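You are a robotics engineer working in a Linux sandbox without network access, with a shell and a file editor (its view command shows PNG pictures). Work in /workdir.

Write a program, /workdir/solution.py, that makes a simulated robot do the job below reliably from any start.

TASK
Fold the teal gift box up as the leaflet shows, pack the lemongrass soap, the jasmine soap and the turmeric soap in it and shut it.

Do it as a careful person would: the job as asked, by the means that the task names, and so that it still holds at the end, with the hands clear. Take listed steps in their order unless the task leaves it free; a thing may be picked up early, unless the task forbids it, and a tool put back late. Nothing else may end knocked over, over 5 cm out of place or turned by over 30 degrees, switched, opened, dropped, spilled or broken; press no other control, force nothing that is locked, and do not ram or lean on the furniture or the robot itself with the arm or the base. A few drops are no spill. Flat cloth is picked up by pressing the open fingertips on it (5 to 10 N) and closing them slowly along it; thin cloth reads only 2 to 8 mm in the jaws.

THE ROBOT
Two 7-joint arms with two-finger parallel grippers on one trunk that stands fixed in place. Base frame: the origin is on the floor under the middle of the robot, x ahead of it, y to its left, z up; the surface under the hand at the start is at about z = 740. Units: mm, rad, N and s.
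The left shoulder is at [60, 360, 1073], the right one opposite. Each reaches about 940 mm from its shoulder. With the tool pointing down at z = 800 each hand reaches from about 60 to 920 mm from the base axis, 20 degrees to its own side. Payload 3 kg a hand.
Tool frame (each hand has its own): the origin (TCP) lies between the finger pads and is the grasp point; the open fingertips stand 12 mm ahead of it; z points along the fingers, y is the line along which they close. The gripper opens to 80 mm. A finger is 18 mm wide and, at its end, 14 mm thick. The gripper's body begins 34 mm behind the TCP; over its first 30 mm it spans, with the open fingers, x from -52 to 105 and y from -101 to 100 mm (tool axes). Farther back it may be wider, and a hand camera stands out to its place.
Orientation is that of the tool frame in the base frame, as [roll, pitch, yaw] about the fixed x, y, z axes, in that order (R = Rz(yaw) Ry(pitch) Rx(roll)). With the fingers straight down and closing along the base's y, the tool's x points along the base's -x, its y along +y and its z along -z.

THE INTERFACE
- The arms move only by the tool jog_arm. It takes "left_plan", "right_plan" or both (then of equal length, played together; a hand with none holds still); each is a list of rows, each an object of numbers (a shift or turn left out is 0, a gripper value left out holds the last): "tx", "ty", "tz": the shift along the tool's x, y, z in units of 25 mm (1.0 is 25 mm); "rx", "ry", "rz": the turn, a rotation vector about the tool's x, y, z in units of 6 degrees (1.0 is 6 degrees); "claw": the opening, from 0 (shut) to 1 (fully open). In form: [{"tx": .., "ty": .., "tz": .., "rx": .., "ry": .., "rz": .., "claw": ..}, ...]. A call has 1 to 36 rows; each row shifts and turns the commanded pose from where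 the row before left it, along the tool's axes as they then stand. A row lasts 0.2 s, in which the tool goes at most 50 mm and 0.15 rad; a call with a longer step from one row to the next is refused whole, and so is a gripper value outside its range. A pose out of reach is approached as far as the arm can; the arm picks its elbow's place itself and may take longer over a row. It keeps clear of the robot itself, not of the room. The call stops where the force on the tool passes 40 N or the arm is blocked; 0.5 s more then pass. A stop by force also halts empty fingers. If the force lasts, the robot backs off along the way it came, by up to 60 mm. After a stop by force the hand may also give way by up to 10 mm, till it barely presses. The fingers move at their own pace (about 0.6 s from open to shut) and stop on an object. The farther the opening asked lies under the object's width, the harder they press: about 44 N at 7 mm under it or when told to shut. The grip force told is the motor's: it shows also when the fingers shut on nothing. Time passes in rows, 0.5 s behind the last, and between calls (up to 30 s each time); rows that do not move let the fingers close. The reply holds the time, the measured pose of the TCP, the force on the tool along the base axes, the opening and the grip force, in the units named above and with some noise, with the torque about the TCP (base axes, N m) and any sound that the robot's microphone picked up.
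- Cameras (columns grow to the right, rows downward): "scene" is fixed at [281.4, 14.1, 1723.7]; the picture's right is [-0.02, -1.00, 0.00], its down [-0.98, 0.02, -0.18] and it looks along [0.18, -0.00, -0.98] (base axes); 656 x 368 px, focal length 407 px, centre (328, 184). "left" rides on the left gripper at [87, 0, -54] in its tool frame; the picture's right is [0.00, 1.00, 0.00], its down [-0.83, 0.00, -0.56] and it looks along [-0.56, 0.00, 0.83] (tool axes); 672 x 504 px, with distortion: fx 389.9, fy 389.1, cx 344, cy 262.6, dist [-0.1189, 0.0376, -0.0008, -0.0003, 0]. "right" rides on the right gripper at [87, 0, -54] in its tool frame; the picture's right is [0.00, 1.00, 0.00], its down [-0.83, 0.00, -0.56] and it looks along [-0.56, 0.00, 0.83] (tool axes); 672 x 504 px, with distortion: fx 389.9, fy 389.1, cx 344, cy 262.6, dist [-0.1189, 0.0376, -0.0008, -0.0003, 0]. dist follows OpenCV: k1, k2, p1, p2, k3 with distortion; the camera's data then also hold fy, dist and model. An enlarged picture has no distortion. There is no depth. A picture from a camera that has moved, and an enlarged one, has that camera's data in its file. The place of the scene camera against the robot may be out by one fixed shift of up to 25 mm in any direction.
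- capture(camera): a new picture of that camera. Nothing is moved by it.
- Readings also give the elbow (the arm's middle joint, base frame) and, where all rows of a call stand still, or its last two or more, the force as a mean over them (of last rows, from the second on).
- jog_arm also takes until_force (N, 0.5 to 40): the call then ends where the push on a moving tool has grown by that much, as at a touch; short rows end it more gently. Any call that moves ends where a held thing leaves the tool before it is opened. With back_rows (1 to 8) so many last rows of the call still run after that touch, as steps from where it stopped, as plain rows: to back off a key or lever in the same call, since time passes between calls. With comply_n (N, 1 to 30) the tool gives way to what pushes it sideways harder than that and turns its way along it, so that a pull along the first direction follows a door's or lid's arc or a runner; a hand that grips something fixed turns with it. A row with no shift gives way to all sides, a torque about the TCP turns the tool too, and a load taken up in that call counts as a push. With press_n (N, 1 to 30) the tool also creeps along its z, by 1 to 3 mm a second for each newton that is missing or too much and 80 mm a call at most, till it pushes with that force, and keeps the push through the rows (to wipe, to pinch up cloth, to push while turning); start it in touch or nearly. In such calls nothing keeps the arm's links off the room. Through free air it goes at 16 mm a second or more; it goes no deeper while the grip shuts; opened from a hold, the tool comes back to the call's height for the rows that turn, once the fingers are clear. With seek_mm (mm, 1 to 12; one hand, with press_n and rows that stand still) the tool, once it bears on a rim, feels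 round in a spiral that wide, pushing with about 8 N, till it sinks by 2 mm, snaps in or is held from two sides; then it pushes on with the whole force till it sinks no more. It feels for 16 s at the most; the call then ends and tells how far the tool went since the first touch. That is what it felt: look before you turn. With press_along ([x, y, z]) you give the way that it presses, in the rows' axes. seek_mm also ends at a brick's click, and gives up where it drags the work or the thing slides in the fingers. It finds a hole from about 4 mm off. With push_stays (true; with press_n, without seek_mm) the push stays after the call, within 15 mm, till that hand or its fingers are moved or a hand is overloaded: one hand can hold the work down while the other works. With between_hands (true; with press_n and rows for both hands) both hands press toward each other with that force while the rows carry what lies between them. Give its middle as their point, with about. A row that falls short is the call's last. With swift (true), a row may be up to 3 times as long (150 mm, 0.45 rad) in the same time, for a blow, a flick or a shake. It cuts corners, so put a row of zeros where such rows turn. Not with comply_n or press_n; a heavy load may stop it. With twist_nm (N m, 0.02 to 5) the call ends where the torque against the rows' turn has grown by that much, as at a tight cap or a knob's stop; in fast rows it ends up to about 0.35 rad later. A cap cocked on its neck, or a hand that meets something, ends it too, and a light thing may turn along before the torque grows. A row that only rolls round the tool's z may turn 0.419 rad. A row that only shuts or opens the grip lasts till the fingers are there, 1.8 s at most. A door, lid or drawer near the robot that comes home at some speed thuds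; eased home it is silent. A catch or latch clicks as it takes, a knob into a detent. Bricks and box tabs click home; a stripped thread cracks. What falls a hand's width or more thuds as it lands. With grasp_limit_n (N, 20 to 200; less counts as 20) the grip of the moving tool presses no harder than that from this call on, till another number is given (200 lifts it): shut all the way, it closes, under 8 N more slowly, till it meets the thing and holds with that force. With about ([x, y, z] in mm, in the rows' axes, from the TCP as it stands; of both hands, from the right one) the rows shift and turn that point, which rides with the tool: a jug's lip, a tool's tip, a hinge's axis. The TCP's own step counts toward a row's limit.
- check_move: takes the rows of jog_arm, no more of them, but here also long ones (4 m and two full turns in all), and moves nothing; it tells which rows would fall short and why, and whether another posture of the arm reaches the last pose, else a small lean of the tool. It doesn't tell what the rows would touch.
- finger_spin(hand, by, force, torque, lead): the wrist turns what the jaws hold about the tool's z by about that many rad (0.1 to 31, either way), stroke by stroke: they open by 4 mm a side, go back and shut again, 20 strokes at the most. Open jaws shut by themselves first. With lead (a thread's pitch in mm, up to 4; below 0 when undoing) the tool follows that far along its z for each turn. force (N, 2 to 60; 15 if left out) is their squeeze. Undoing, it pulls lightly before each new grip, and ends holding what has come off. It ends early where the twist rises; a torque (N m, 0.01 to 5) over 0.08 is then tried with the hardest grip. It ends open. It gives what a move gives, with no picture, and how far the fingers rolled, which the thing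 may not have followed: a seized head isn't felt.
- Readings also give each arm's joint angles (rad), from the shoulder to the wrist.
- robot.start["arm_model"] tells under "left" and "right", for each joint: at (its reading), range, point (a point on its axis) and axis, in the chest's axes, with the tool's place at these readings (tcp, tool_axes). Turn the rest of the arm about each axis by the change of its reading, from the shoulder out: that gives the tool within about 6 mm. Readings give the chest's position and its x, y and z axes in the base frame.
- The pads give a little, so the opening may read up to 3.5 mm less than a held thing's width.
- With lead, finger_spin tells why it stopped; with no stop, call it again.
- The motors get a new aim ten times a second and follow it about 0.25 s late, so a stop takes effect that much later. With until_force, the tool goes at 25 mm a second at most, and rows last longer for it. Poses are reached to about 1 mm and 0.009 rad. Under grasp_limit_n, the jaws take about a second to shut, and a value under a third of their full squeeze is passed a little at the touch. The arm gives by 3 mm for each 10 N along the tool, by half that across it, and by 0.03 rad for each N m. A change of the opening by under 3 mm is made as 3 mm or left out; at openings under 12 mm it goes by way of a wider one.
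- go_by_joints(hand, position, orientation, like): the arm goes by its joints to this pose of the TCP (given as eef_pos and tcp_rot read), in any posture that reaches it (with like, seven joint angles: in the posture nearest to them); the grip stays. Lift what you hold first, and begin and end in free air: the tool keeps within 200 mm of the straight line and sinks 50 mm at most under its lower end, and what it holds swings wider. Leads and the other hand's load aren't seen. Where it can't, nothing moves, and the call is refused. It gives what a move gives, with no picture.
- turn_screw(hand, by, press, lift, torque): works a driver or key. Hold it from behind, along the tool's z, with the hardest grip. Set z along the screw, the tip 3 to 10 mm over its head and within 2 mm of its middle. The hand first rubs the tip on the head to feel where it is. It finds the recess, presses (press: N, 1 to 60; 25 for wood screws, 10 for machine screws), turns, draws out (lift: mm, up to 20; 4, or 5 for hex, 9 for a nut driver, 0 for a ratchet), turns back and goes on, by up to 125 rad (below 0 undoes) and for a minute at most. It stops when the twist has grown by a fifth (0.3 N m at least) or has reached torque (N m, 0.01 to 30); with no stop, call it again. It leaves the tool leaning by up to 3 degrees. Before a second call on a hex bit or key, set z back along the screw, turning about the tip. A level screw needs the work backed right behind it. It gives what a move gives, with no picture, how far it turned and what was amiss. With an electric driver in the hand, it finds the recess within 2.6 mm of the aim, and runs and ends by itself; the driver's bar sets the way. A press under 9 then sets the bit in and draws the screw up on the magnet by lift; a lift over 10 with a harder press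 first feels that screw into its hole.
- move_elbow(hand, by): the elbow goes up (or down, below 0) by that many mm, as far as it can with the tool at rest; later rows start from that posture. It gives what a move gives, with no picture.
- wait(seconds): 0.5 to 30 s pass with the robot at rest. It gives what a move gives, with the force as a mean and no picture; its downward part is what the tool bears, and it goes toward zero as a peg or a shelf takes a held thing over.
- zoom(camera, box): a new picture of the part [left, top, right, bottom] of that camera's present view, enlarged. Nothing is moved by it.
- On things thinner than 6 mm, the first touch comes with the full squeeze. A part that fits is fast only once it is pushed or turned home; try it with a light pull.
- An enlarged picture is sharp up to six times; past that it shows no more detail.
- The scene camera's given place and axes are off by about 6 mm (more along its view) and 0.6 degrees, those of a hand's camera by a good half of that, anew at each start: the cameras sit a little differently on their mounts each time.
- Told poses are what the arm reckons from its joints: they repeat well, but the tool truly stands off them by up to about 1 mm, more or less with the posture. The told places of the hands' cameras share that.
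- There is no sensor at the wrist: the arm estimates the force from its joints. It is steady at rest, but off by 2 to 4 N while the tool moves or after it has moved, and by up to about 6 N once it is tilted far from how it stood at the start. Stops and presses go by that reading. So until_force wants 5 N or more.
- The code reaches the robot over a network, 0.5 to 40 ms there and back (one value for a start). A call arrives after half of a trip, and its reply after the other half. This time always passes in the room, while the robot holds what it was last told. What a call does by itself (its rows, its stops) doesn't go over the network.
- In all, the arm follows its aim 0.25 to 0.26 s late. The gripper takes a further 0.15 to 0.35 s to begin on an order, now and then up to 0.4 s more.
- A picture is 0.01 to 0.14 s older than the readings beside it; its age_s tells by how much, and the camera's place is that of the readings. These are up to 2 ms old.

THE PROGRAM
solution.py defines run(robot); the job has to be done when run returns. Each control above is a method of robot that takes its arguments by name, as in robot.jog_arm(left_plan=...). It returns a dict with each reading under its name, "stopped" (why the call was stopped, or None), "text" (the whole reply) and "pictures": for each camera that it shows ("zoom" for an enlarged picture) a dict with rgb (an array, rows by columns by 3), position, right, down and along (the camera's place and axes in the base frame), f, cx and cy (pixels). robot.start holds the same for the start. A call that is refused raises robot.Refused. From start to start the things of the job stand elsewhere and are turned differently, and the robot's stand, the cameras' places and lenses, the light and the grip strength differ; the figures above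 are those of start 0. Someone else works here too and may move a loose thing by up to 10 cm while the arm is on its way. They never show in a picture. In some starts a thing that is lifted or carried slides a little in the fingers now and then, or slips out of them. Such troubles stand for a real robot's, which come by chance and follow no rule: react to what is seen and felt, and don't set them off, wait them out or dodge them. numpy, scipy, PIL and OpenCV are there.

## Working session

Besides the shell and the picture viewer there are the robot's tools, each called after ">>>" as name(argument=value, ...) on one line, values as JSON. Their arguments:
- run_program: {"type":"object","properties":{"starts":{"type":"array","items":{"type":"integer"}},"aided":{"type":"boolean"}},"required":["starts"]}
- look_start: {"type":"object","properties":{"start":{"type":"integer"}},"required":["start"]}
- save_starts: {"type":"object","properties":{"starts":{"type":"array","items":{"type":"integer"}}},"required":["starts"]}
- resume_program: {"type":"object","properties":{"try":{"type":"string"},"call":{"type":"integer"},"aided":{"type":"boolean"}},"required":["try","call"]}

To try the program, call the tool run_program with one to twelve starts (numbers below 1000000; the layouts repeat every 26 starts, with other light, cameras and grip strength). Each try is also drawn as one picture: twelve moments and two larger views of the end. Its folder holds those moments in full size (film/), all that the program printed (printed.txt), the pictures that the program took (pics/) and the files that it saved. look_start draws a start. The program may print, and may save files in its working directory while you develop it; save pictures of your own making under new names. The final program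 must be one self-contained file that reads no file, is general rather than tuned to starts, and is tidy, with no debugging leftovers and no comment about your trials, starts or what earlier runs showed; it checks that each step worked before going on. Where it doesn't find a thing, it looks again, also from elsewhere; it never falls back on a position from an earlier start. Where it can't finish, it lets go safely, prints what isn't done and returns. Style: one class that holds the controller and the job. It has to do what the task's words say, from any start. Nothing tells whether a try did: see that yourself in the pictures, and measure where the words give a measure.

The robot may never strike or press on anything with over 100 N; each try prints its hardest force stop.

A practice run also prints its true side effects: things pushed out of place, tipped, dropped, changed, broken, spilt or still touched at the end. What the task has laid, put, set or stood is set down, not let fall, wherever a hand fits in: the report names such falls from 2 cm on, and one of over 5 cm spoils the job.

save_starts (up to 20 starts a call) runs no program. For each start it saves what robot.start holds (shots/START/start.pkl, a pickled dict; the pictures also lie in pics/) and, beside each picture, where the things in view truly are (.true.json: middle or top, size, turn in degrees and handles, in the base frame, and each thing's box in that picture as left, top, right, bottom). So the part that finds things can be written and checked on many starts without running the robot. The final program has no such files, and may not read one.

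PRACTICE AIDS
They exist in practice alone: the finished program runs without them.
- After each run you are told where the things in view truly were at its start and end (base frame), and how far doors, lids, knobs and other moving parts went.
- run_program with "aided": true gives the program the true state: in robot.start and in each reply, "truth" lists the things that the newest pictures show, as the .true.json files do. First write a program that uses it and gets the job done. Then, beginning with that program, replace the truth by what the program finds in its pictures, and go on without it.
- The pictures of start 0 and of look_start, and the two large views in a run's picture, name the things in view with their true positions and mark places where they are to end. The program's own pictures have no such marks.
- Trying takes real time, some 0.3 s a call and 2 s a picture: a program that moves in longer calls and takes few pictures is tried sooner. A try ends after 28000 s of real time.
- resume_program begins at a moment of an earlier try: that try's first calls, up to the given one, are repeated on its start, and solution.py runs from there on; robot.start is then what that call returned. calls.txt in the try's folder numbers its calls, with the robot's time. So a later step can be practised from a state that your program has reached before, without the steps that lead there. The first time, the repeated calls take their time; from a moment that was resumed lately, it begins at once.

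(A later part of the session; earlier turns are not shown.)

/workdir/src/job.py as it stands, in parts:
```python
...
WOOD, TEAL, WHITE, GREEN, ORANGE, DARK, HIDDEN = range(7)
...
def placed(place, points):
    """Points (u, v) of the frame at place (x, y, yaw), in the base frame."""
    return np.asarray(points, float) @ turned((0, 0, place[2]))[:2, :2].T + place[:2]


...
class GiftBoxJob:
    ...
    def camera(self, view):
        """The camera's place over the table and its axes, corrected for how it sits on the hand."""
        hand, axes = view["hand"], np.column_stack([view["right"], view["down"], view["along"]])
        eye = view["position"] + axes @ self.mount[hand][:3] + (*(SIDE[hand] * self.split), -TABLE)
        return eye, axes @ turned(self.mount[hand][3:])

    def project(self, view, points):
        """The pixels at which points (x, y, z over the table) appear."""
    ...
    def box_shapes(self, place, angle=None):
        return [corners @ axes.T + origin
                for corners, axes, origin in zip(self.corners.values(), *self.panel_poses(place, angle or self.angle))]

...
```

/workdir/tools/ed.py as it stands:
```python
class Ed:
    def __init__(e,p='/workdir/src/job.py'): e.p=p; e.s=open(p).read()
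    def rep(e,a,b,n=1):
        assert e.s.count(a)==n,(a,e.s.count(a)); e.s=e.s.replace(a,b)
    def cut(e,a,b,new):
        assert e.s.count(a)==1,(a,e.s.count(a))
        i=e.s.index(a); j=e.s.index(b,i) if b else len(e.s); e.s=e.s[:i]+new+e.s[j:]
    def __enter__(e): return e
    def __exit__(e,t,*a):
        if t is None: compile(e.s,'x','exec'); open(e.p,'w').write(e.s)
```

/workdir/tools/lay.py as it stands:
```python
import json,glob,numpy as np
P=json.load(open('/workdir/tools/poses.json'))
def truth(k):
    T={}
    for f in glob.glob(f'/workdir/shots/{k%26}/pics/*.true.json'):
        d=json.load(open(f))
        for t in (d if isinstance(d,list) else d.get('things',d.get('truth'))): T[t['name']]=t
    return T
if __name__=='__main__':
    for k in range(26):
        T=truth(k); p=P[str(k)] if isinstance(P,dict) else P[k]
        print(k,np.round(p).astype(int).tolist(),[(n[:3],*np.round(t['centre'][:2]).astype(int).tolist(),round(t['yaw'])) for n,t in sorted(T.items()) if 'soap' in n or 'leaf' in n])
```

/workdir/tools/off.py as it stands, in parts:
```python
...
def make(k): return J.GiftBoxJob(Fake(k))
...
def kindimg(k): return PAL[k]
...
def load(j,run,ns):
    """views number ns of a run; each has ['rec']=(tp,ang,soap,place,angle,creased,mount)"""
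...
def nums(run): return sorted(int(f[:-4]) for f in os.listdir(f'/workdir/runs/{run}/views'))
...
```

>>> run_program(starts=[129,155,125,127], aided=true)

```text
start 129: the program ran to its end; ended at 1036 s after 486 calls; force stops 0; side effects: none; picture: runs/085_start129/film.png
truly, at the start (base frame, mm): teal gift box middle [573.0, -23.0, 741.0], turned -99.0 degrees; lemongrass soap middle [693.0, 177.0, 752.0], turned 128.0 degrees; teal gift box inside top [574.0, -23.0, 743.0], turned -99.0 degrees; jasmine soap middle [658.0, 277.0, 752.0], turned 98.0 degrees; turmeric soap middle [687.0, -366.0, 752.0], turned 80.0 degrees; teal gift box right back ear middle [634.0, -150.0, 741.0], turned to 0.0 degrees (shut 90.0, open 0.0); teal gift box right lid wing middle [714.0, -153.0, 741.0], turned to 0.0 degrees (shut 90.0, open 0.0); teal gift box right side middle [555.0, -138.0, 741.0], turned to 0.0 degrees (shut 90.0, open 0.0); teal gift box right front ear middle [473.0, -125.0, 741.0], turned to 0.0 degrees (shut 90.0, open 0.0); teal gift box back wall middle [653.0, -36.0, 741.0], turned to -0.0 degrees (shut 90.0, open 0.0); teal gift box lid middle [728.0, -47.0, 741.0], turned to -0.0 degrees (shut 90.0, open 0.0); teal gift box lid flap middle [799.0, -58.0, 741.0], turned to 0.0 degrees (shut 90.0, open 0.0); teal gift box left front ear middle [509.0, 104.0, 741.0], turned to 0.0 degrees (shut 90.0, open 0.0); teal gift box left side middle [591.0, 92.0, 741.0], turned to 0.0 degrees (shut 90.0, open 0.0); teal gift box front wall middle [492.0, -10.0, 741.0], turned to -0.0 degrees (shut 90.0, open 0.0); teal gift box wall top middle [470.0, -7.0, 741.0], turned to -0.0 degrees (shut 90.0, open 0.0)
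truly, at the end (base frame, mm): teal gift box middle [513.0, 1.0, 741.0], turned -92.0 degrees; teal gift box inside top [514.0, 1.0, 743.0], turned -92.0 degrees; teal gift box left lid wing middle [521.0, 92.0, 765.0], turned to 93.2 degrees (shut 90.0, open 0.0); teal gift box right lid wing middle [514.0, -91.0, 765.0], turned to 90.1 degrees (shut 90.0, open 0.0); teal gift box left side middle [516.0, 98.0, 761.0], turned to 89.3 degrees (shut 90.0, open 0.0); teal gift box right side middle [509.0, -95.0, 761.0], turned to 89.3 degrees (shut 90.0, open 0.0); teal gift box left back ear middle [573.0, 74.0, 761.0], turned to 89.5 degrees (shut 90.0, open 0.0); teal gift box lid middle [520.0, 1.0, 779.0], turned to 94.7 degrees (shut 90.0, open 0.0); teal gift box wall top middle [454.0, 3.0, 781.0], turned to 82.8 degrees (shut 90.0, open 0.0); teal gift box back wall middle [575.0, -1.0, 761.0], turned to 86.9 degrees (shut 90.0, open 0.0); teal gift box lid flap middle [462.0, 3.0, 762.0], turned to 84.7 degrees (shut 90.0, open 0.0); teal gift box inner wall middle [458.0, 3.0, 762.0], turned to 96.0 degrees (shut 90.0, open 0.0); teal gift box front wall middle [451.0, 3.0, 761.0], turned to 89.2 degrees (shut 90.0, open 0.0)
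truly, parts that move: teal gift box right back ear turns from 90 (shut) to 0 (open) degrees: 0 at the start, -27.9 to 146.1 on the way, 89.5 at the end; teal gift box right lid wing turns from 90 (shut) to 0 (open) degrees: 0 at the start, 0 to 158.9 on the way, 90.1 at the end; teal gift box right side turns from 90 (shut) to 0 (open) degrees: 0 at the start, 0 to 146.3 on the way, 89.3 at the end; teal gift box right front ear turns from 90 (shut) to 0 (open) degrees: 0 at the start, -27.9 to 145.6 on the way, 89.5 at the end; teal gift box back wall turns from 90 (shut) to 0 (open) degrees: -0 at the start, -0 to 90.6 on the way, 86.9 at the end; teal gift box lid turns from 90 (shut) to 0 (open) degrees: -0 at the start, -0 to 94.7 on the way, 94.7 at the end; teal gift box lid flap turns from 90 (shut) to 0 (open) degrees: 0 at the start, 0 to 105 on the way, 84.7 at the end; teal gift box left front ear turns from 90 (shut) to 0 (open) degrees: 0 at the start, -25.8 to 145.6 on the way, 89.5 at the end
The box is folded, packed and shut.
486 calls RBE90 RW90 RS89 RFE90 BW87 LID95 FL85 LFE90 LS89 FW89 WT83 LBE90 LW93 IW96

start 155: the program ran to its end; ended at 1497 s after 753 calls; force stops 0; side effects: none; picture: runs/085_start155/film.png
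truly, at the start (base frame, mm): teal gift box middle [573.0, -23.0, 741.0], turned -99.0 degrees; lemongrass soap middle [693.0, 177.0, 752.0], turned 128.0 degrees; teal gift box inside top [574.0, -23.0, 743.0], turned -99.0 degrees; jasmine soap middle [658.0, 277.0, 752.0], turned 98.0 degrees; turmeric soap middle [687.0, -366.0, 752.0], turned 80.0 degrees; teal gift box left side middle [591.0, 92.0, 741.0], turned to 0.0 degrees (shut 90.0, open 0.0); teal gift box left front ear middle [509.0, 104.0, 741.0], turned to 0.0 degrees (shut 90.0, open 0.0); teal gift box left back ear middle [670.0, 79.0, 741.0], turned to 0.0 degrees (shut 90.0, open 0.0); teal gift box right front ear middle [473.0, -125.0, 741.0], turned to 0.0 degrees (shut 90.0, open 0.0); teal gift box right side middle [555.0, -138.0, 741.0], turned to 0.0 degrees (shut 90.0, open 0.0); teal gift box left lid wing middle [747.0, 57.0, 741.0], turned to 0.0 degrees (shut 90.0, open 0.0); teal gift box front wall middle [492.0, -10.0, 741.0], turned to -0.0 degrees (shut 90.0, open 0.0); teal gift box wall top middle [470.0, -7.0, 741.0], turned to -0.0 degrees (shut 90.0, open 0.0); teal gift box inner wall middle [448.0, -3.0, 741.0], turned to -0.0 degrees (shut 90.0, open 0.0); teal gift box right back ear middle [634.0, -150.0, 741.0], turned to 0.0 degrees (shut 90.0, open 0.0); teal gift box back wall middle [653.0, -36.0, 741.0], turned to -0.0 degrees (shut 90.0, open 0.0)
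truly, at the end (base frame, mm): teal gift box middle [505.0, 3.0, 741.0], turned -95.0 degrees; teal gift box inside top [507.0, 3.0, 743.0], turned -95.0 degrees; teal gift box left lid wing middle [518.0, 93.0, 764.0], turned to 92.4 degrees (shut 90.0, open 0.0); teal gift box right lid wing middle [502.0, -89.0, 764.0], turned to 89.7 degrees (shut 90.0, open 0.0); teal gift box left side middle [513.0, 99.0, 761.0], turned to 89.5 degrees (shut 90.0, open 0.0); teal gift box right side middle [497.0, -94.0, 761.0], turned to 89.5 degrees (shut 90.0, open 0.0); teal gift box lid middle [512.0, 2.0, 778.0], turned to 95.4 degrees (shut 90.0, open 0.0); teal gift box wall top middle [447.0, 8.0, 781.0], turned to 82.3 degrees (shut 90.0, open 0.0); teal gift box back wall middle [568.0, -2.0, 761.0], turned to 86.9 degrees (shut 90.0, open 0.0); teal gift box lid flap middle [455.0, 7.0, 760.0], turned to 83.9 degrees (shut 90.0, open 0.0); teal gift box inner wall middle [451.0, 7.0, 762.0], turned to 96.5 degrees (shut 90.0, open 0.0); teal gift box front wall middle [443.0, 8.0, 761.0], turned to 89.3 degrees (shut 90.0, open 0.0)
truly, parts that move: teal gift box left side turns from 90 (shut) to 0 (open) degrees: 0 at the start, 0 to 145.5 on the way, 89.5 at the end; teal gift box left front ear turns from 90 (shut) to 0 (open) degrees: 0 at the start, -26.8 to 145.5 on the way, 89.5 at the end; teal gift box left back ear turns from 90 (shut) to 0 (open) degrees: 0 at the start, -26.8 to 146.1 on the way, 89.4 at the end; teal gift box right front ear turns from 90 (shut) to 0 (open) degrees: 0 at the start, -27.9 to 145.2 on the way, 89.5 at the end; teal gift box right side turns from 90 (shut) to 0 (open) degrees: 0 at the start, 0 to 146.2 on the way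, 89.5 at the end; teal gift box left lid wing turns from 90 (shut) to 0 (open) degrees: 0 at the start, 0 to 157.3 on the way, 92.4 at the end; teal gift box front wall turns from 90 (shut) to 0 (open) degrees: -0 at the start, -0 to 90.7 on the way, 89.3 at the end; teal gift box wall top turns from 90 (shut) to 0 (open) degrees: -0 at the start, -1.4 to 98.3 on the way, 82.3 at the end
Trying again: the jasmine soap does not lie still
Trying again: the jasmine soap does not lie still
Trying again: the jasmine soap does not lie still
The box is folded, packed and shut.
753 calls LS90 LFE90 LBE89 RFE90 RS90 LW92 FW89 WT82 IW96 RBE89 BW87 RW90 LID95 FL84

start 125: the program ran to its end; ended at 1218 s after 567 calls; force stops 0; side effects: none; picture: runs/085_start125/film.png
truly, at the start (base frame, mm): teal gift box middle [518.0, -179.0, 741.0], turned -106.0 degrees; lemongrass soap middle [706.0, 102.0, 752.0], turned -33.0 degrees; teal gift box inside top [519.0, -179.0, 743.0], turned -106.0 degrees; jasmine soap middle [465.0, 70.0, 752.0], turned -96.0 degrees; turmeric soap middle [452.0, -456.0, 752.0], turned -145.0 degrees; teal gift box right side middle [486.0, -290.0, 741.0], turned to 0.0 degrees (shut 90.0, open 0.0); teal gift box right back ear middle [563.0, -312.0, 741.0], turned to 0.0 degrees (shut 90.0, open 0.0); teal gift box right front ear middle [407.0, -268.0, 741.0], turned to 0.0 degrees (shut 90.0, open 0.0); teal gift box right lid wing middle [642.0, -325.0, 741.0], turned to 0.0 degrees (shut 90.0, open 0.0); teal gift box back wall middle [596.0, -201.0, 741.0], turned to -0.0 degrees (shut 90.0, open 0.0); teal gift box front wall middle [440.0, -156.0, 741.0], turned to -0.0 degrees (shut 90.0, open 0.0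); teal gift box wall top middle [418.0, -150.0, 741.0], turned to -0.0 degrees (shut 90.0, open 0.0); teal gift box lid middle [669.0, -222.0, 741.0], turned to -0.0 degrees (shut 90.0, open 0.0); teal gift box inner wall middle [396.0, -144.0, 741.0], turned to 0.0 degrees (shut 90.0, open 0.0); teal gift box left side middle [550.0, -67.0, 741.0], turned to 0.0 degrees (shut 90.0, open 0.0); teal gift box left front ear middle [470.0, -45.0, 741.0], turned to 0.0 degrees (shut 90.0, open 0.0)
truly, at the end (base frame, mm): teal gift box middle [439.0, 2.0, 741.0], turned -93.0 degrees; teal gift box inside top [440.0, 2.0, 743.0], turned -93.0 degrees; teal gift box left lid wing middle [449.0, 93.0, 765.0], turned to 92.9 degrees (shut 90.0, open 0.0); teal gift box right lid wing middle [438.0, -90.0, 765.0], turned to 89.9 degrees (shut 90.0, open 0.0); teal gift box left side middle [444.0, 99.0, 761.0], turned to 89.3 degrees (shut 90.0, open 0.0); teal gift box right side middle [433.0, -94.0, 761.0], turned to 89.3 degrees (shut 90.0, open 0.0); teal gift box right back ear middle [493.0, -75.0, 761.0], turned to 89.4 degrees (shut 90.0, open 0.0); teal gift box lid middle [446.0, 2.0, 779.0], turned to 94.7 degrees (shut 90.0, open 0.0); teal gift box back wall middle [501.0, -1.0, 761.0], turned to 86.9 degrees (shut 90.0, open 0.0); teal gift box wall top middle [380.0, 6.0, 781.0], turned to 84.5 degrees (shut 90.0, open 0.0); teal gift box lid flap middle [389.0, 5.0, 762.0], turned to 84.6 degrees (shut 90.0, open 0.0); teal gift box inner wall middle [384.0, 6.0, 762.0], turned to 94.5 degrees (shut 90.0, open 0.0); teal gift box front wall middle [377.0, 6.0, 761.0], turned to 89.2 degrees (shut 90.0, open 0.0); leaflet middle [885.0, -128.0, 873.0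], turned -96.0 degrees
truly, parts that move: teal gift box right side turns from 90 (shut) to 0 (open) degrees: 0 at the start, 0 to 147.8 on the way, 89.3 at the end; teal gift box right back ear turns from 90 (shut) to 0 (open) degrees: 0 at the start, -33.8 to 145.6 on the way, 89.4 at the end; teal gift box right front ear turns from 90 (shut) to 0 (open) degrees: 0 at the start, -33.9 to 145 on the way, 89.5 at the end; teal gift box right lid wing turns from 90 (shut) to 0 (open) degrees: 0 at the start, 0 to 158.5 on the way, 89.9 at the end; teal gift box back wall turns from 90 (shut) to 0 (open) degrees: -0 at the start, -0 to 90.6 on the way, 86.9 at the end; teal gift box front wall turns from 90 (shut) to 0 (open) degrees: -0 at the start, -0 to 90.6 on the way, 89.2 at the end; teal gift box wall top turns from 90 (shut) to 0 (open) degrees: -0 at the start, -0 to 98 on the way, 84.5 at the end; teal gift box lid turns from 90 (shut) to 0 (open) degrees: -0 at the start, -1.5 to 94.7 on the way, 94.7 at the end
Trying again: a soap has slipped or met something
The box is folded, packed and shut.
567 calls RS89 RBE89 RFE90 RW90 BW87 FW89 WT84 LID95 IW94 LS89 LFE90 LBE89 LW93 FL85

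start 127: the program ran to its end; ended at 1073 s after 484 calls; force stops 0; side effects: none; picture: runs/085_start127/film.png
truly, at the start (base frame, mm): teal gift box middle [389.0, -9.0, 741.0], turned -99.0 degrees; lemongrass soap middle [386.0, 365.0, 752.0], turned -115.0 degrees; teal gift box inside top [391.0, -9.0, 743.0], turned -99.0 degrees; jasmine soap middle [497.0, 265.0, 752.0], turned 127.0 degrees; turmeric soap middle [468.0, -222.0, 752.0], turned -11.0 degrees; leaflet middle [737.0, -106.0, 873.0], turned -100.0 degrees; teal gift box right lid wing middle [531.0, -138.0, 741.0], turned to 0.0 degrees (shut 90.0, open 0.0); teal gift box lid flap middle [616.0, -44.0, 741.0], turned to 0.0 degrees (shut 90.0, open 0.0); teal gift box lid middle [545.0, -33.0, 741.0], turned to -0.0 degrees (shut 90.0, open 0.0); teal gift box right back ear middle [451.0, -136.0, 741.0], turned to 0.0 degrees (shut 90.0, open 0.0); teal gift box back wall middle [470.0, -21.0, 741.0], turned to -0.0 degrees (shut 90.0, open 0.0); teal gift box right side middle [372.0, -124.0, 741.0], turned to 0.0 degrees (shut 90.0, open 0.0); teal gift box left back ear middle [487.0, 93.0, 741.0], turned to 0.0 degrees (shut 90.0, open 0.0); teal gift box left side middle [407.0, 106.0, 741.0], turned to 0.0 degrees (shut 90.0, open 0.0); teal gift box left lid wing middle [564.0, 72.0, 741.0], turned to 0.0 degrees (shut 90.0, open 0.0); teal gift box left front ear middle [326.0, 118.0, 741.0], turned to 0.0 degrees (shut 90.0, open 0.0)
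truly, at the end (base frame, mm): teal gift box middle [346.0, 2.0, 741.0], turned -93.0 degrees; teal gift box inside top [348.0, 2.0, 743.0], turned -93.0 degrees; teal gift box left lid wing middle [356.0, 93.0, 765.0], turned to 93.6 degrees (shut 90.0, open 0.0); teal gift box right lid wing middle [346.0, -90.0, 765.0], turned to 89.4 degrees (shut 90.0, open 0.0); teal gift box left side middle [351.0, 99.0, 761.0], turned to 89.3 degrees (shut 90.0, open 0.0); teal gift box right side middle [341.0, -94.0, 761.0], turned to 89.5 degrees (shut 90.0, open 0.0); teal gift box lid middle [353.0, 2.0, 779.0], turned to 94.5 degrees (shut 90.0, open 0.0); teal gift box back wall middle [408.0, -1.0, 761.0], turned to 86.8 degrees (shut 90.0, open 0.0); teal gift box wall top middle [287.0, 6.0, 781.0], turned to 87.4 degrees (shut 90.0, open 0.0); teal gift box lid flap middle [296.0, 5.0, 763.0], turned to 84.8 degrees (shut 90.0, open 0.0); teal gift box inner wall middle [291.0, 5.0, 762.0], turned to 91.6 degrees (shut 90.0, open 0.0); teal gift box front wall middle [284.0, 6.0, 761.0], turned to 89.2 degrees (shut 90.0, open 0.0); leaflet middle [737.0, -106.0, 873.0], turned -100.0 degrees
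truly, parts that move: teal gift box right lid wing turns from 90 (shut) to 0 (open) degrees: 0 at the start, 0 to 157.7 on the way, 89.4 at the end; teal gift box lid flap turns from 90 (shut) to 0 (open) degrees: 0 at the start, 0 to 103 on the way, 84.8 at the end; teal gift box lid turns from 90 (shut) to 0 (open) degrees: -0 at the start, -0.6 to 94.5 on the way, 94.5 at the end; teal gift box right back ear turns from 90 (shut) to 0 (open) degrees: 0 at the start, -41.6 to 146 on the way, 89.2 at the end; teal gift box back wall turns from 90 (shut) to 0 (open) degrees: -0 at the start, -0.1 to 90.7 on the way, 86.8 at the end; teal gift box right side turns from 90 (shut) to 0 (open) degrees: 0 at the start, 0 to 149.6 on the way, 89.5 at the end; teal gift box left back ear turns from 90 (shut) to 0 (open) degrees: 0 at the start, -39.7 to 145.5 on the way, 89.2 at the end; teal gift box left side turns from 90 (shut) to 0 (open) degrees: 0 at the start, 0 to 149.2 on the way, 89.3 at the end
The box is folded, packed and shut.
484 calls RW89 FL85 LID94 RBE89 BW87 RS90 LBE89 LS89 LW94 LFE90 FW89 WT87 IW92 RFE90
```

```bash
cd /workdir && f=runs/085_start155/log.txt; grep -n "soap jasmine\|===\|LET GO" $f | sed -n '1,200p' | awk '/=== 14/,/=== 15/' | cut -c1-150; for s in 129 155 125 127; do echo "-- $s"; sed -n '/=== 10/,/=== 11/p' runs/085_start$s/log.txt | grep "lift_edge:10[01][0-9]<fold_up\|fold_up:104[14]\|read" | cut -c1-150;  sed -n '/=== 16/,$p' runs/085_start$s/log.txt | grep "^[0-9]* [0-9]*s close_lid" | sed -n 2,4p | cut -c1-170; done; grep -h "leant\|other arm" runs/0[78]*/log.txt | cut -c1-250 | head
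```

```text
386:=== 14 pack the jasmine soap (call 387)
395:   soap jasmine [396] True [658.0 277.2 8.7] err[-0.0 0.2 0.7] z12
416:   soap jasmine [415, 416] True EDGE [512.8 35.6 88.7] err[-0.2 -18.4 89.7] z15
423:   soap jasmine [421, 422, 424, 425] True [513.3 54.2 -0.9] err[0.3 0.2 0.1] z15
442:   soap jasmine [444] True [512.5 53.8 -1.2] err[-0.5 -0.2 -0.2] z15
462:   soap jasmine [462, 463] True EDGE [512.3 35.8 88.1] err[0.3 -17.2 89.1] z15
469:   soap jasmine [468, 469, 471, 472] True EDGE [510.4 31.1 89.5] err[-1.6 -21.9 -89.5] z15
488:   soap jasmine [491] True EDGE [505.6 51.2 -13.9] err[-6.4 -1.8 -12.9] z15
494:   soap jasmine [497] True EDGE [511.3 36.4 91.5] err[-0.7 -16.6 -87.5] z15
500:   soap jasmine [503] True EDGE [519.4 30.4 77.2] err[7.4 -22.6 78.2] z15
506:   soap jasmine [509] True EDGE [508.8 55.2 19.0] err[-3.2 2.2 20.0] z15
509:   LET GO
520:   soap jasmine [520, 521] True EDGE [511.9 35.4 88.2] err[-0.1 -17.6 89.2] z15
527:   soap jasmine [526, 527, 529, 530] True EDGE [516.7 31.1 73.3] err[4.7 -21.9 74.3] z15
546:   soap jasmine [549] True EDGE [508.3 54.5 16.9] err[-3.7 1.5 17.9] z15
552:   soap jasmine [555] True EDGE [511.6 36.0 81.9] err[-0.4 -17.0 82.9] z15
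558:   soap jasmine [561] True EDGE [509.2 55.0 19.8] err[-2.8 2.0 20.8] z15
564:   soap jasmine [567] True EDGE [510.4 36.7 85.1] err[-1.6 -16.3 86.1] z15
567:   LET GO
578:   soap jasmine [578, 579] True EDGE [512.2 35.2 87.9] err[0.2 -17.8 88.9] z15
585:   soap jasmine [584, 585, 587, 588] True [510.8 54.0 -1.2] err[-1.2 1.0 -0.2] z15
604:   soap jasmine [607] True [511.0 52.5 -0.4] err[-1.0 -0.5 0.6] z15
624:   soap jasmine [625, 626] True EDGE [510.3 35.0 90.8] err[0.3 -19.0 -89.2] z15
631:   soap jasmine [631, 632, 634, 635] True EDGE [509.1 28.8 90.5] err[-0.9 -25.2 -89.5] z15
650:   soap jasmine [654] True EDGE [510.2 48.4 8.2] err[0.2 -5.6 8.2] z15
656:   soap jasmine [660] True EDGE [512.2 36.5 81.9] err[2.2 -17.5 81.9] z15
662:   soap jasmine [666] True EDGE [507.6 55.1 17.8] err[-2.4 1.1 17.8] z15
668:   soap jasmine [672] True EDGE [508.2 36.8 88.5] err[-1.8 -17.2 88.5] z15
671:   LET GO
682:   soap jasmine [683, 684] True [510.3 53.5 -1.4] err[0.3 -0.5 -1.4] z15
683:=== 15 pack the turmeric soap (call 684)
-- 129
302 670s lift_edge:1007<fold_up:1040 L[256.9 27.6 1.9]a90 F[10 1 -0] w0/24 s51y324 err[1.0 -0.3 -0.4] 
303 672s lift_edge:1017<fold_up:1040 L[251.8 28.9 16.6]a90 F[10 1 -1] w0/24 s50y331 err[1.9 0.6 -0.8] FL30
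304 674s fold_up:1041<fold_flap:1149 L[261.4 26.1 1.7]a90 F[1 -1 -1] w0/24 s52y309 err[1.4 -0.3 -0.6] FL10
305 679s fold_up:1044<fold_flap:1149 L[223.1 26.5 24.7]a90 F[5 -1 5] w0/24 s52y345 err[1.5 0.1 -0.8] FL98
   read FL 48/54.6
455 979s close_lid:1277<shut:1295 R[122.0 -22.4 127.0]a-90 F[2 1 -1] w0/22 s52y370 err[-0.6 -1.5 0.1] LID3
456 984s close_lid:1278<shut:1295 R[36.7 -22.2 60.3]a-90 F[3 2 4] w80/1 s59y368 err[-0.4 -1.4 0.0] RBE90 BW91 LID53
457 986s close_lid:1279<shut:1295 L[-99.8 22.2 69.5]a180 F[0 0 -0] w0/24 s-28y142 err[-0.3 -1.4 0.3] LBE90
-- 155
301 675s lift_edge:1007<fold_up:1040 L[256.8 27.9 1.0]a90 F[9 -0 1] w0/27 s50y325 err[0.7 0.0 -0.4] 
302 677s lift_edge:1017<fold_up:1040 L[251.8 29.1 16.7]a90 F[9 2 -2] w0/27 s51y334 err[1.6 1.0 -0.8] FL31
303 679s fold_up:1041<fold_flap:1149 L[261.1 26.1 0.7]a90 F[-1 -0 -0] w0/27 s53y311 err[0.9 0.1 -0.6] FL11
304 684s fold_up:1044<fold_flap:1149 L[222.6 26.4 25.3]a90 F[5 -2 4] w0/27 s50y344 err[1.5 0.5 -1.0] FL99
   read FL 48/54.8
722 1439s close_lid:1277<shut:1295 R[122.0 -22.1 126.7]a-90 F[1 0 0] w0/26 s52y374 err[-0.2 -0.0 -0.0] BW69 LID3
723 1444s close_lid:1278<shut:1295 R[36.8 -21.6 60.9]a-90 F[4 -2 6] w80/0 s58y371 err[-0.1 -0.1 -0.1] LBE90 RBE90 BW91 LID53
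724 1446s close_lid:1279<shut:1295 L[-99.9 22.3 70.5]a180 F[0 -0 -1] w0/24 s-29y142 err[0.6 0.7 -0.0] FL53
-- 125
368 805s lift_edge:1007<fold_up:1040 L[256.1 28.0 0.8]a90 F[7 -0 1] w0/22 s49y349 err[1.3 0.3 -0.5] 
369 808s lift_edge:1017<fold_up:1040 L[250.6 29.4 16.6]a90 F[8 3 -3] w0/22 s48y354 err[2.3 1.2 -1.1] FL31
370 809s fold_up:1041<fold_flap:1149 L[260.0 26.2 0.8]a90 F[-2 -1 1] w0/21 s50y339 err[1.7 0.6 -0.9] FL11
371 814s fold_up:1044<fold_flap:1149 L[221.9 26.3 24.4]a90 F[3 -2 5] w0/21 s49y364 err[2.3 1.2 -1.1] FL98
   read FL 48/54.5
536 1160s close_lid:1277<shut:1295 R[121.8 -22.5 126.6]a-90 F[2 2 1] w0/22 s51y400 err[-0.2 0.0 0.0] LID3
537 1165s close_lid:1278<shut:1295 R[36.2 -22.1 60.7]a-90 F[2 0 5] w80/1 s57y399 err[-0.1 0.0 0.0] RBE90 BW91 LID54
538 1166s close_lid:1279<shut:1295 L[-100.1 21.7 69.8]a180 F[-1 -0 -1] w0/19 s-30y152 err[-0.1 0.0 0.0] LBE90
-- 127
294 667s lift_edge:1007<fold_up:1040 L[256.6 27.8 0.9]a90 F[8 -1 0] w0/22 s55y415 err[0.7 0.2 -0.5] 
295 670s lift_edge:1017<fold_up:1040 L[251.8 28.7 16.3]a90 F[8 3 -3] w0/22 s55y419 err[1.6 0.5 -0.7] FL30
296 672s fold_up:1041<fold_flap:1149 L[261.8 25.6 1.9]a90 F[-2 0 0] w0/21 s56y415 err[1.6 0.5 -0.7] FL10
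297 676s fold_up:1044<fold_flap:1149 L[222.5 26.3 24.0]a90 F[4 -2 6] w0/22 s56y427 err[2.3 1.1 -1.2] FL98
   read FL 48/53.9
453 1012s close_lid:1277<shut:1295 R[122.0 -22.6 126.9]a-90 F[0 2 -1] w0/18 s44y414 err[0.2 -0.6 -0.2] LID3
454 1017s close_lid:1278<shut:1295 R[36.9 -22.3 59.7]a-90 F[-1 3 2] w80/0 s53y420 err[0.6 -0.3 0.2] LID53 RBE90 BW91
455 1019s close_lid:1279<shut:1295 L[-99.4 22.0 70.5]a180 F[0 -2 -3] w0/22 s-32y195 err[0.9 -0.3 0.1] LBE90
291 653s land:245<lift_edge:1003 R[261.6 -25.0 9.2]a-89 F[-1 -0 -0] w0/24 s62y251 err[-0.8 -0.8 -0.1]  !! ['the right forearm leant on something, up to 20 N', 'stopped in row 2 (right hand): the arm was blocked (forearm on the other arm); the command
292 658s let_go:324<crease:1169 R[262.0 -26.4 180.0]a-89 F[-0 1 -2] w80/0 s58y272 err[-0.8 0.1 -0.3]  !! ['the right forearm leant on something, up to 6 N']
328 697s stand_back:302<overview:582 L[135.4 48.7 200.8]a90 F[-0 -0 0] w80/0 s50y419 R[256.9 -25.7 270.2]a-89 F[-0 0 -1] w80/0 s-110y229 err[-0.8 0.0 -0.3]  !! ['stopped in row 5 (left hand): the arm was blocked (arm near the other arm); the commande
```

```bash
cd /workdir && cat > /tmp/c2.py <<'E'
import off,sys,numpy as np,cv2,pickle
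run,name=sys.argv[1:3]; tiles=[]
j=off.make(int(run.split('start')[1]))
for n in map(int,sys.argv[3:]):
    rec=pickle.load(open(f'/workdir/runs/{run}/views/{n}.pkl','rb'))[3:]
    j.mount=rec[6]; j.place=rec[3]; j.angle=rec[4]
    v=off.load(j,run,[n])[0]
    c=np.array(rec[2][name]['centre'])-(0,0,740)
    p=j.project(v,c[None])[0]; d=np.linalg.norm(j.camera(v)[0]-c); r=int(110*390/d)
    if not(0<p[0]<672 and 0<p[1]<504): continue
    M=np.float32([[160/r,0,160-p[0]*160/r],[0,160/r,160-p[1]*160/r]])
    a=cv2.warpAffine(v['rgb'][...,::-1].copy(),M,(320,320)); b=cv2.warpAffine(off.kindimg(v['kind']),M,(320,320),flags=cv2.INTER_NEAREST)
    cv2.putText(a,f'{run[-3:]} {n}',(2,14),0,.5,(255,255,255),1)
    tiles.append(np.vstack([a,b]))
while len(tiles)%4: tiles.append(tiles[0]*0)
cv2.imwrite('/tmp/v.png',np.vstack([np.hstack(tiles[i:i+4]) for i in range(0,len(tiles),4)]))
E
./py /tmp/c2.py 085_start155 jasmine 415 416 468 469 471 472 491 497
```

```text
(no output)
```

View /tmp/v.png

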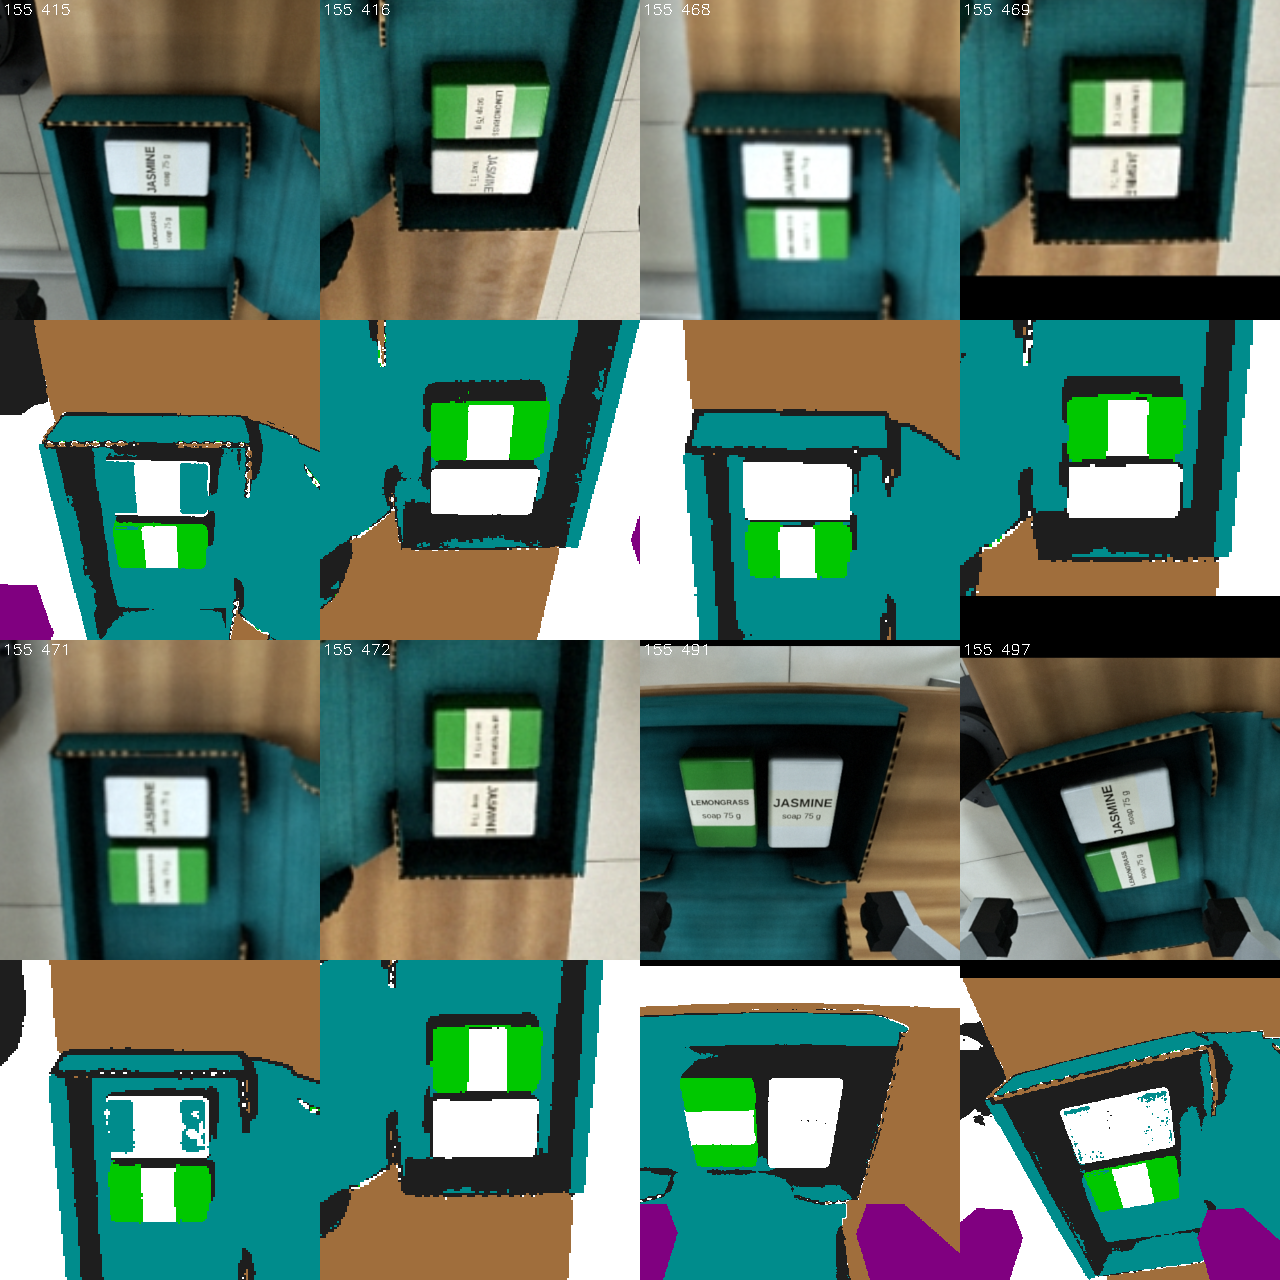

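```bash
cd /workdir && cat > /tmp/s1.py <<'E'
import off,sys,numpy as np,cv2,pickle,glob
import job as J
from multiprocessing import Pool
def one(run):
    j=off.make(int(run.split('start')[1])); out=[]
    ns=off.nums(run)
    for n in ns[::3]:
        rec=pickle.load(open(f'/workdir/runs/{run}/views/{n}.pkl','rb'))[3:]
        tp,ang,soap,place,angle,creased,mount,*_=rec
        if not np.any(mount['left']): continue
        j.mount=mount; j.place=place; j.angle=angle
        v=off.load(j,run,[n])[0]
        image=cv2.GaussianBlur(v['rgb'].astype(np.float32),(0,0),0.8)
        colour=np.log((image[...,::2]+3)/(image[...,1:2]+3)); kind=((colour[...,None,:]-J.COLOURS)**2).sum(-1).argmin(-1)
        r,g,b=np.moveaxis(image,-1,0); light=image.sum(-1)
        warmth=np.percentile(np.r_[(r-b)[kind==0],60],90)
        ok=(kind==2)&(v['kind']!=6)&(light>0.75*np.median(light))
        def mask(shapes,er):
            m=np.zeros(kind.shape,np.uint8)
            for c in shapes: cv2.fillConvexPoly(m,cv2.convexHull(j.project(v,c).astype(np.int32)),1)
            return cv2.erode(m,np.ones((er,er)))>0
        t=soap.get('jasmine')
        if t:
            P=(*t['centre'][:2],t['yaw']-90); z=t['centre'][2]-728
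            m=mask([np.c_[J.placed(P,[(s*u,w) for u in(16,30) for w in(-18,18)]),[z]*4] for s in(1,-1)],1)
            if m.sum()>60 and (m&ok).sum()>.9*m.sum() and np.median(light[m])>1.2*np.median(light): out.append((run,n,'J',*np.median(np.c_[(g-r)[m],(b-r)[m],light[m]],0),warmth,m.sum()))
        if 'back wall' not in creased:
            m=mask(j.box_shapes(place),9)&ok
            if m.sum()>800: out.append((run,n,'T',*np.median(np.c_[(g-r)[m],(b-r)[m],light[m]],0),warmth,m.sum()))
    return out
runs=[r.split('/')[-2] for r in sorted(glob.glob('/workdir/runs/0[678]*/views'))]
with Pool(2) as p: R=sum(p.map(one,runs,1),[])
pickle.dump(R,open('/tmp/R.pkl','wb'))
im=np.full((700,1400,3),255,np.uint8)
for run,n,k,gr,br,l,w,c in R:
    col=(0,0,255) if k=='J' else (200,120,0)
    cv2.circle(im,(int(250+br/w*500),int(550-gr/w*500)),2,col,-1)
    cv2.circle(im,(int(950+br*5),int(550-gr*5)),2,col,-1)
for x0 in(250,950):
    for i in range(-2,9): cv2.line(im,(x0+50*i,0),(x0+50*i,700),(0,0,0) if i==0 else(210,210,210),1); cv2.line(im,(x0-250,550-50*i),(x0+440,550-50*i),(0,0,0) if i==0 else(210,210,210),1)
cv2.imwrite('/tmp/v.png',im); print(len(R))
E
time ./py /tmp/s1.py
```

```text
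1252
real	1m59.422s
user	3m46.852s
sys	0m4.476s
```

View /tmp/v.png

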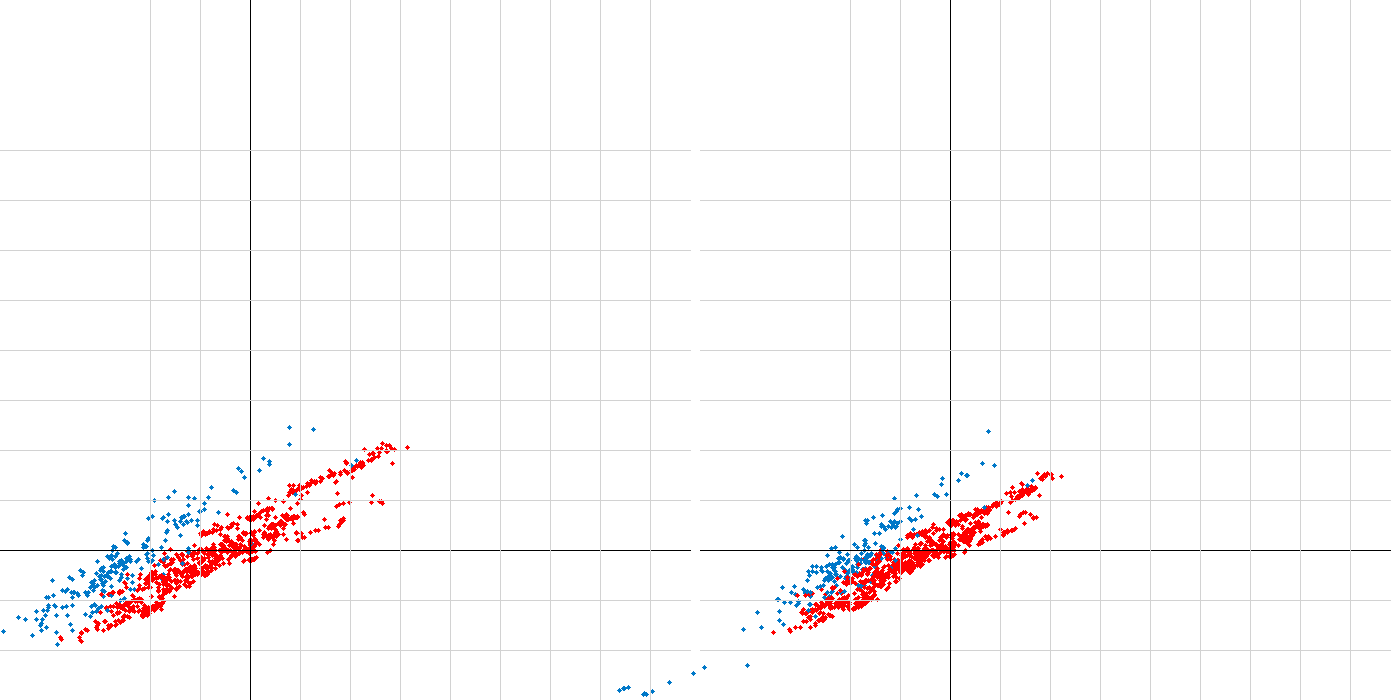

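```bash
cd /workdir && sed -e 's/if .back wall. not in creased:/if True:/' -e 's/m=mask(j.box_shapes(place),9)&ok/m=mask(j.box_shapes(place),3)\&ok\&(b-r>0.15*warmth)\&~(mask([np.c_[J.placed(P,[(u,w) for u in(-40,40) for w in(-28,28)]*2),[0]*4+[z]*4]],1) if t else np.zeros_like(ok))/' -e 's/m.sum()>800/m.sum()>100/' /tmp/s1.py > /tmp/s2.py; ./py /tmp/s2.py; ./py - <<'E'
import pickle,numpy as np
R=pickle.load(open('/tmp/R.pkl','rb'))
T=[r for r in R if r[2]=='T']; T.sort(key=lambda r:-r[-1])
for r in T[:25]: print(r[0],r[1],np.round(r[3:]))
E
```

```text
2168
066_start0 495 [  29.   23.  344.   76. 7039.]
075_start75 480 [  36.   31.  458.   86. 3128.]
085_start155 752 [  49.   53.  550.   76. 3057.]
078_start110 529 [  39.   40.  491.   81. 3029.]
080_start116 501 [  40.   33.  498.   95. 2957.]
066_start0 472 [  39.   35.  485.   93. 2914.]
068_start11 520 [  40.   43.  486.   80. 2867.]
078_start105 544 [  43.   36.  509.   94. 2832.]
068_start7 610 [  34.   27.  399.   80. 2770.]
070_start41 593 [  33.   32.  417.   72. 2768.]
066_start0 506 [  35.   32.  436.   85. 2740.]
080_start118 506 [  38.   29.  456.   95. 2647.]
080_start114 593 [  39.   30.  480.  104. 2642.]
078_start104 470 [  34.   29.  411.   77. 2578.]
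070_start31 717 [  37.   43.  439.   65. 2573.]
069_start45 588 [  33.   28.  409.   80. 2532.]
075_start67 549 [  36.   34.  391.   60. 2500.]
069_start39 595 [  37.   31.  443.   86. 2493.]
085_start129 485 [  43.   30.  494.   99. 2463.]
080_start115 560 [  39.   27.  435.  102. 2413.]
070_start49 520 [  37.   31.  442.   88. 2402.]
066_start0 479 [  44.   43.  496.   80. 2369.]
067_start5 471 [   8.   16.  671.   58. 2261.]
085_start125 567 [  35.   23.  387.   82. 2118.]
070_start31 661 [   0.   12.  720.   55. 2079.]
```

View /tmp/v.png

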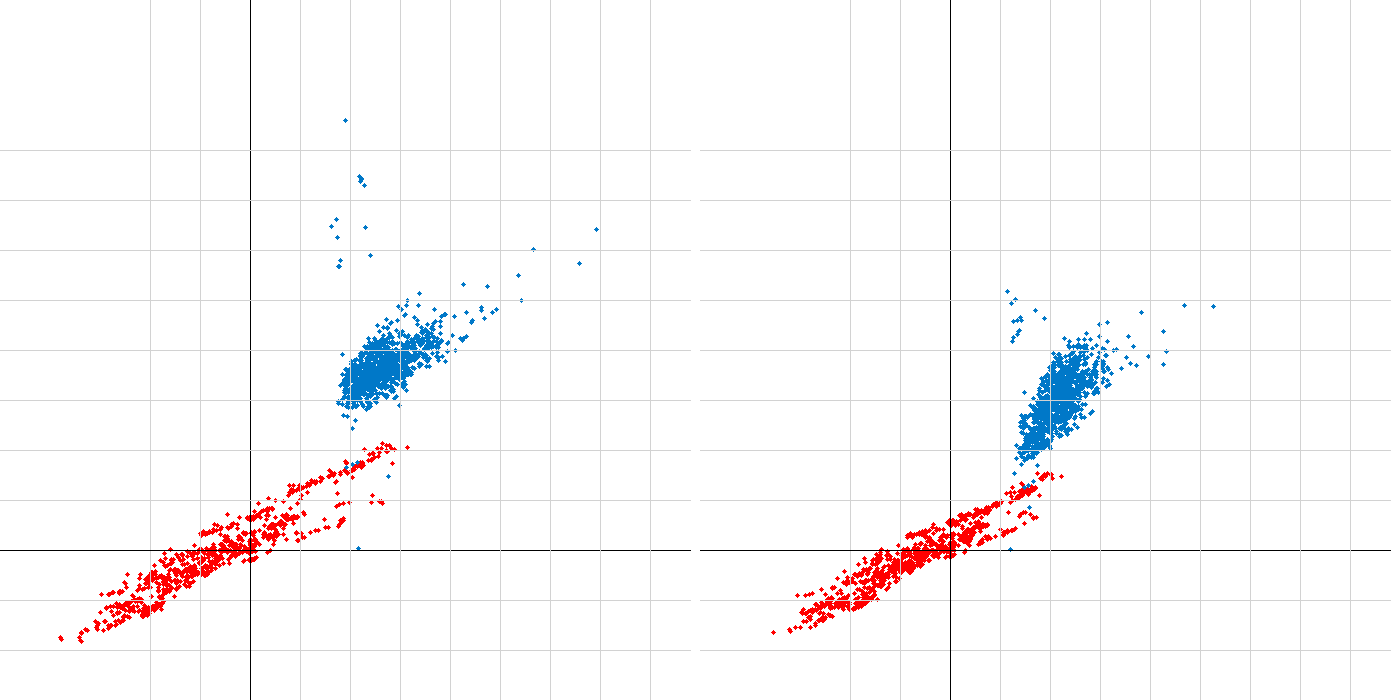

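```bash
cd /workdir && cat > /tmp/e.py <<'E'
from ed import Ed
with Ed() as e:
    e.rep('''        kind[(kind == WHITE) & (blue - red > 0.3 * warmth)] = TEAL
''','''        kind[(kind == WHITE) & (blue - red > 0.3 * warmth) & (green - red > 0.6 * (blue - red) + 0.1 * warmth)] = TEAL
''')
E
./py /tmp/e.py; ./py - <<'E'
import pickle,numpy as np,collections
R=pickle.load(open('/tmp/R.pkl','rb'))
D=collections.defaultdict(list)
for r in R:
    if r[2]=='J':
        h=pickle.load(open(f'/workdir/runs/{r[0]}/views/{r[1]}.pkl','rb'))[0]['hand']
        D[(int(r[0].split('start')[1]),h)].append((r[4]/r[6],r[4]/r[5]*3,r[5],r[6],r[1],r[0]))
L=sorted(D.items(),key=lambda kv:np.median([x[0] for x in kv[1]]))
for k,v in L[:8]+L[-8:]:
    a=np.array([x[:4] for x in v]); print(k,len(v),'ratio',np.percentile(a[:,0],(0,50,100)).round(2),'chroma',np.percentile(a[:,1],(0,50,100)).round(3),'light',a[:,2].mean().round(),'warmth',np.percentile(a[:,3],(0,100)).round(),min(v)[4:])
print(len(L))
E
```

```text
(25, 'right') 3 ratio [-0.38 -0.34 -0.34] chroma [-0.219 -0.159 -0.159] light 448.0 warmth [75. 75.] (85, '062_start25')
(104, 'left') 5 ratio [-0.38 -0.32 -0.3 ] chroma [-0.226 -0.159 -0.153] light 563.0 warmth [93. 99.] (436, '078_start104')
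(107, 'right') 13 ratio [-0.34 -0.29 -0.22] chroma [-0.232 -0.15  -0.104] light 490.0 warmth [77. 89.] (220, '078_start107')
(8, 'left') 6 ratio [-0.31 -0.28 -0.25] chroma [-0.177 -0.119 -0.1  ] light 645.0 warmth [ 92. 101.] (52, '062_start8')
(22, 'left') 44 ratio [-0.29 -0.26 -0.22] chroma [-0.151 -0.118 -0.103] light 653.0 warmth [ 93. 112.] (470, '066_start22')
(106, 'left') 8 ratio [-0.27 -0.26 -0.22] chroma [-0.155 -0.118 -0.104] light 654.0 warmth [ 98. 112.] (59, '078_start106')
(39, 'left') 37 ratio [-0.28 -0.23 -0.07] chroma [-0.144 -0.099 -0.027] light 661.0 warmth [ 85. 104.] (429, '070_start39')
(127, 'right') 12 ratio [-0.28 -0.23 -0.19] chroma [-0.207 -0.142 -0.082] light 528.0 warmth [86. 96.] (114, '085_start127')
(41, 'left') 9 ratio [0.   0.09 0.1 ] chroma [0.001 0.033 0.033] light 593.0 warmth [68. 79.] (506, '070_start41')
(5, 'right') 66 ratio [-0.02  0.16  0.28] chroma [-0.013  0.053  0.084] light 564.0 warmth [56. 68.] (227, '068_start5')
(121, 'left') 4 ratio [0.09 0.18 0.19] chroma [0.034 0.062 0.066] light 656.0 warmth [71. 82.] (361, '080_start121')
(31, 'right') 25 ratio [0.07 0.18 0.27] chroma [0.032 0.054 0.074] light 590.0 warmth [54. 70.] (420, '070_start31')
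(111, 'right') 3 ratio [0.18 0.21 0.28] chroma [0.052 0.08  0.083] light 637.0 warmth [63. 77.] (112, '078_start111')
(67, 'left') 9 ratio [0.16 0.21 0.23] chroma [0.062 0.065 0.074] light 580.0 warmth [59. 65.] (515, '075_start67')
(111, 'left') 6 ratio [0.11 0.24 0.26] chroma [0.044 0.07  0.079] light 662.0 warmth [64. 70.] (515, '078_start111')
(155, 'left') 17 ratio [0.   0.25 0.31] chroma [0.001 0.093 0.098] light 672.0 warmth [67. 84.] (631, '085_start155')
76
```

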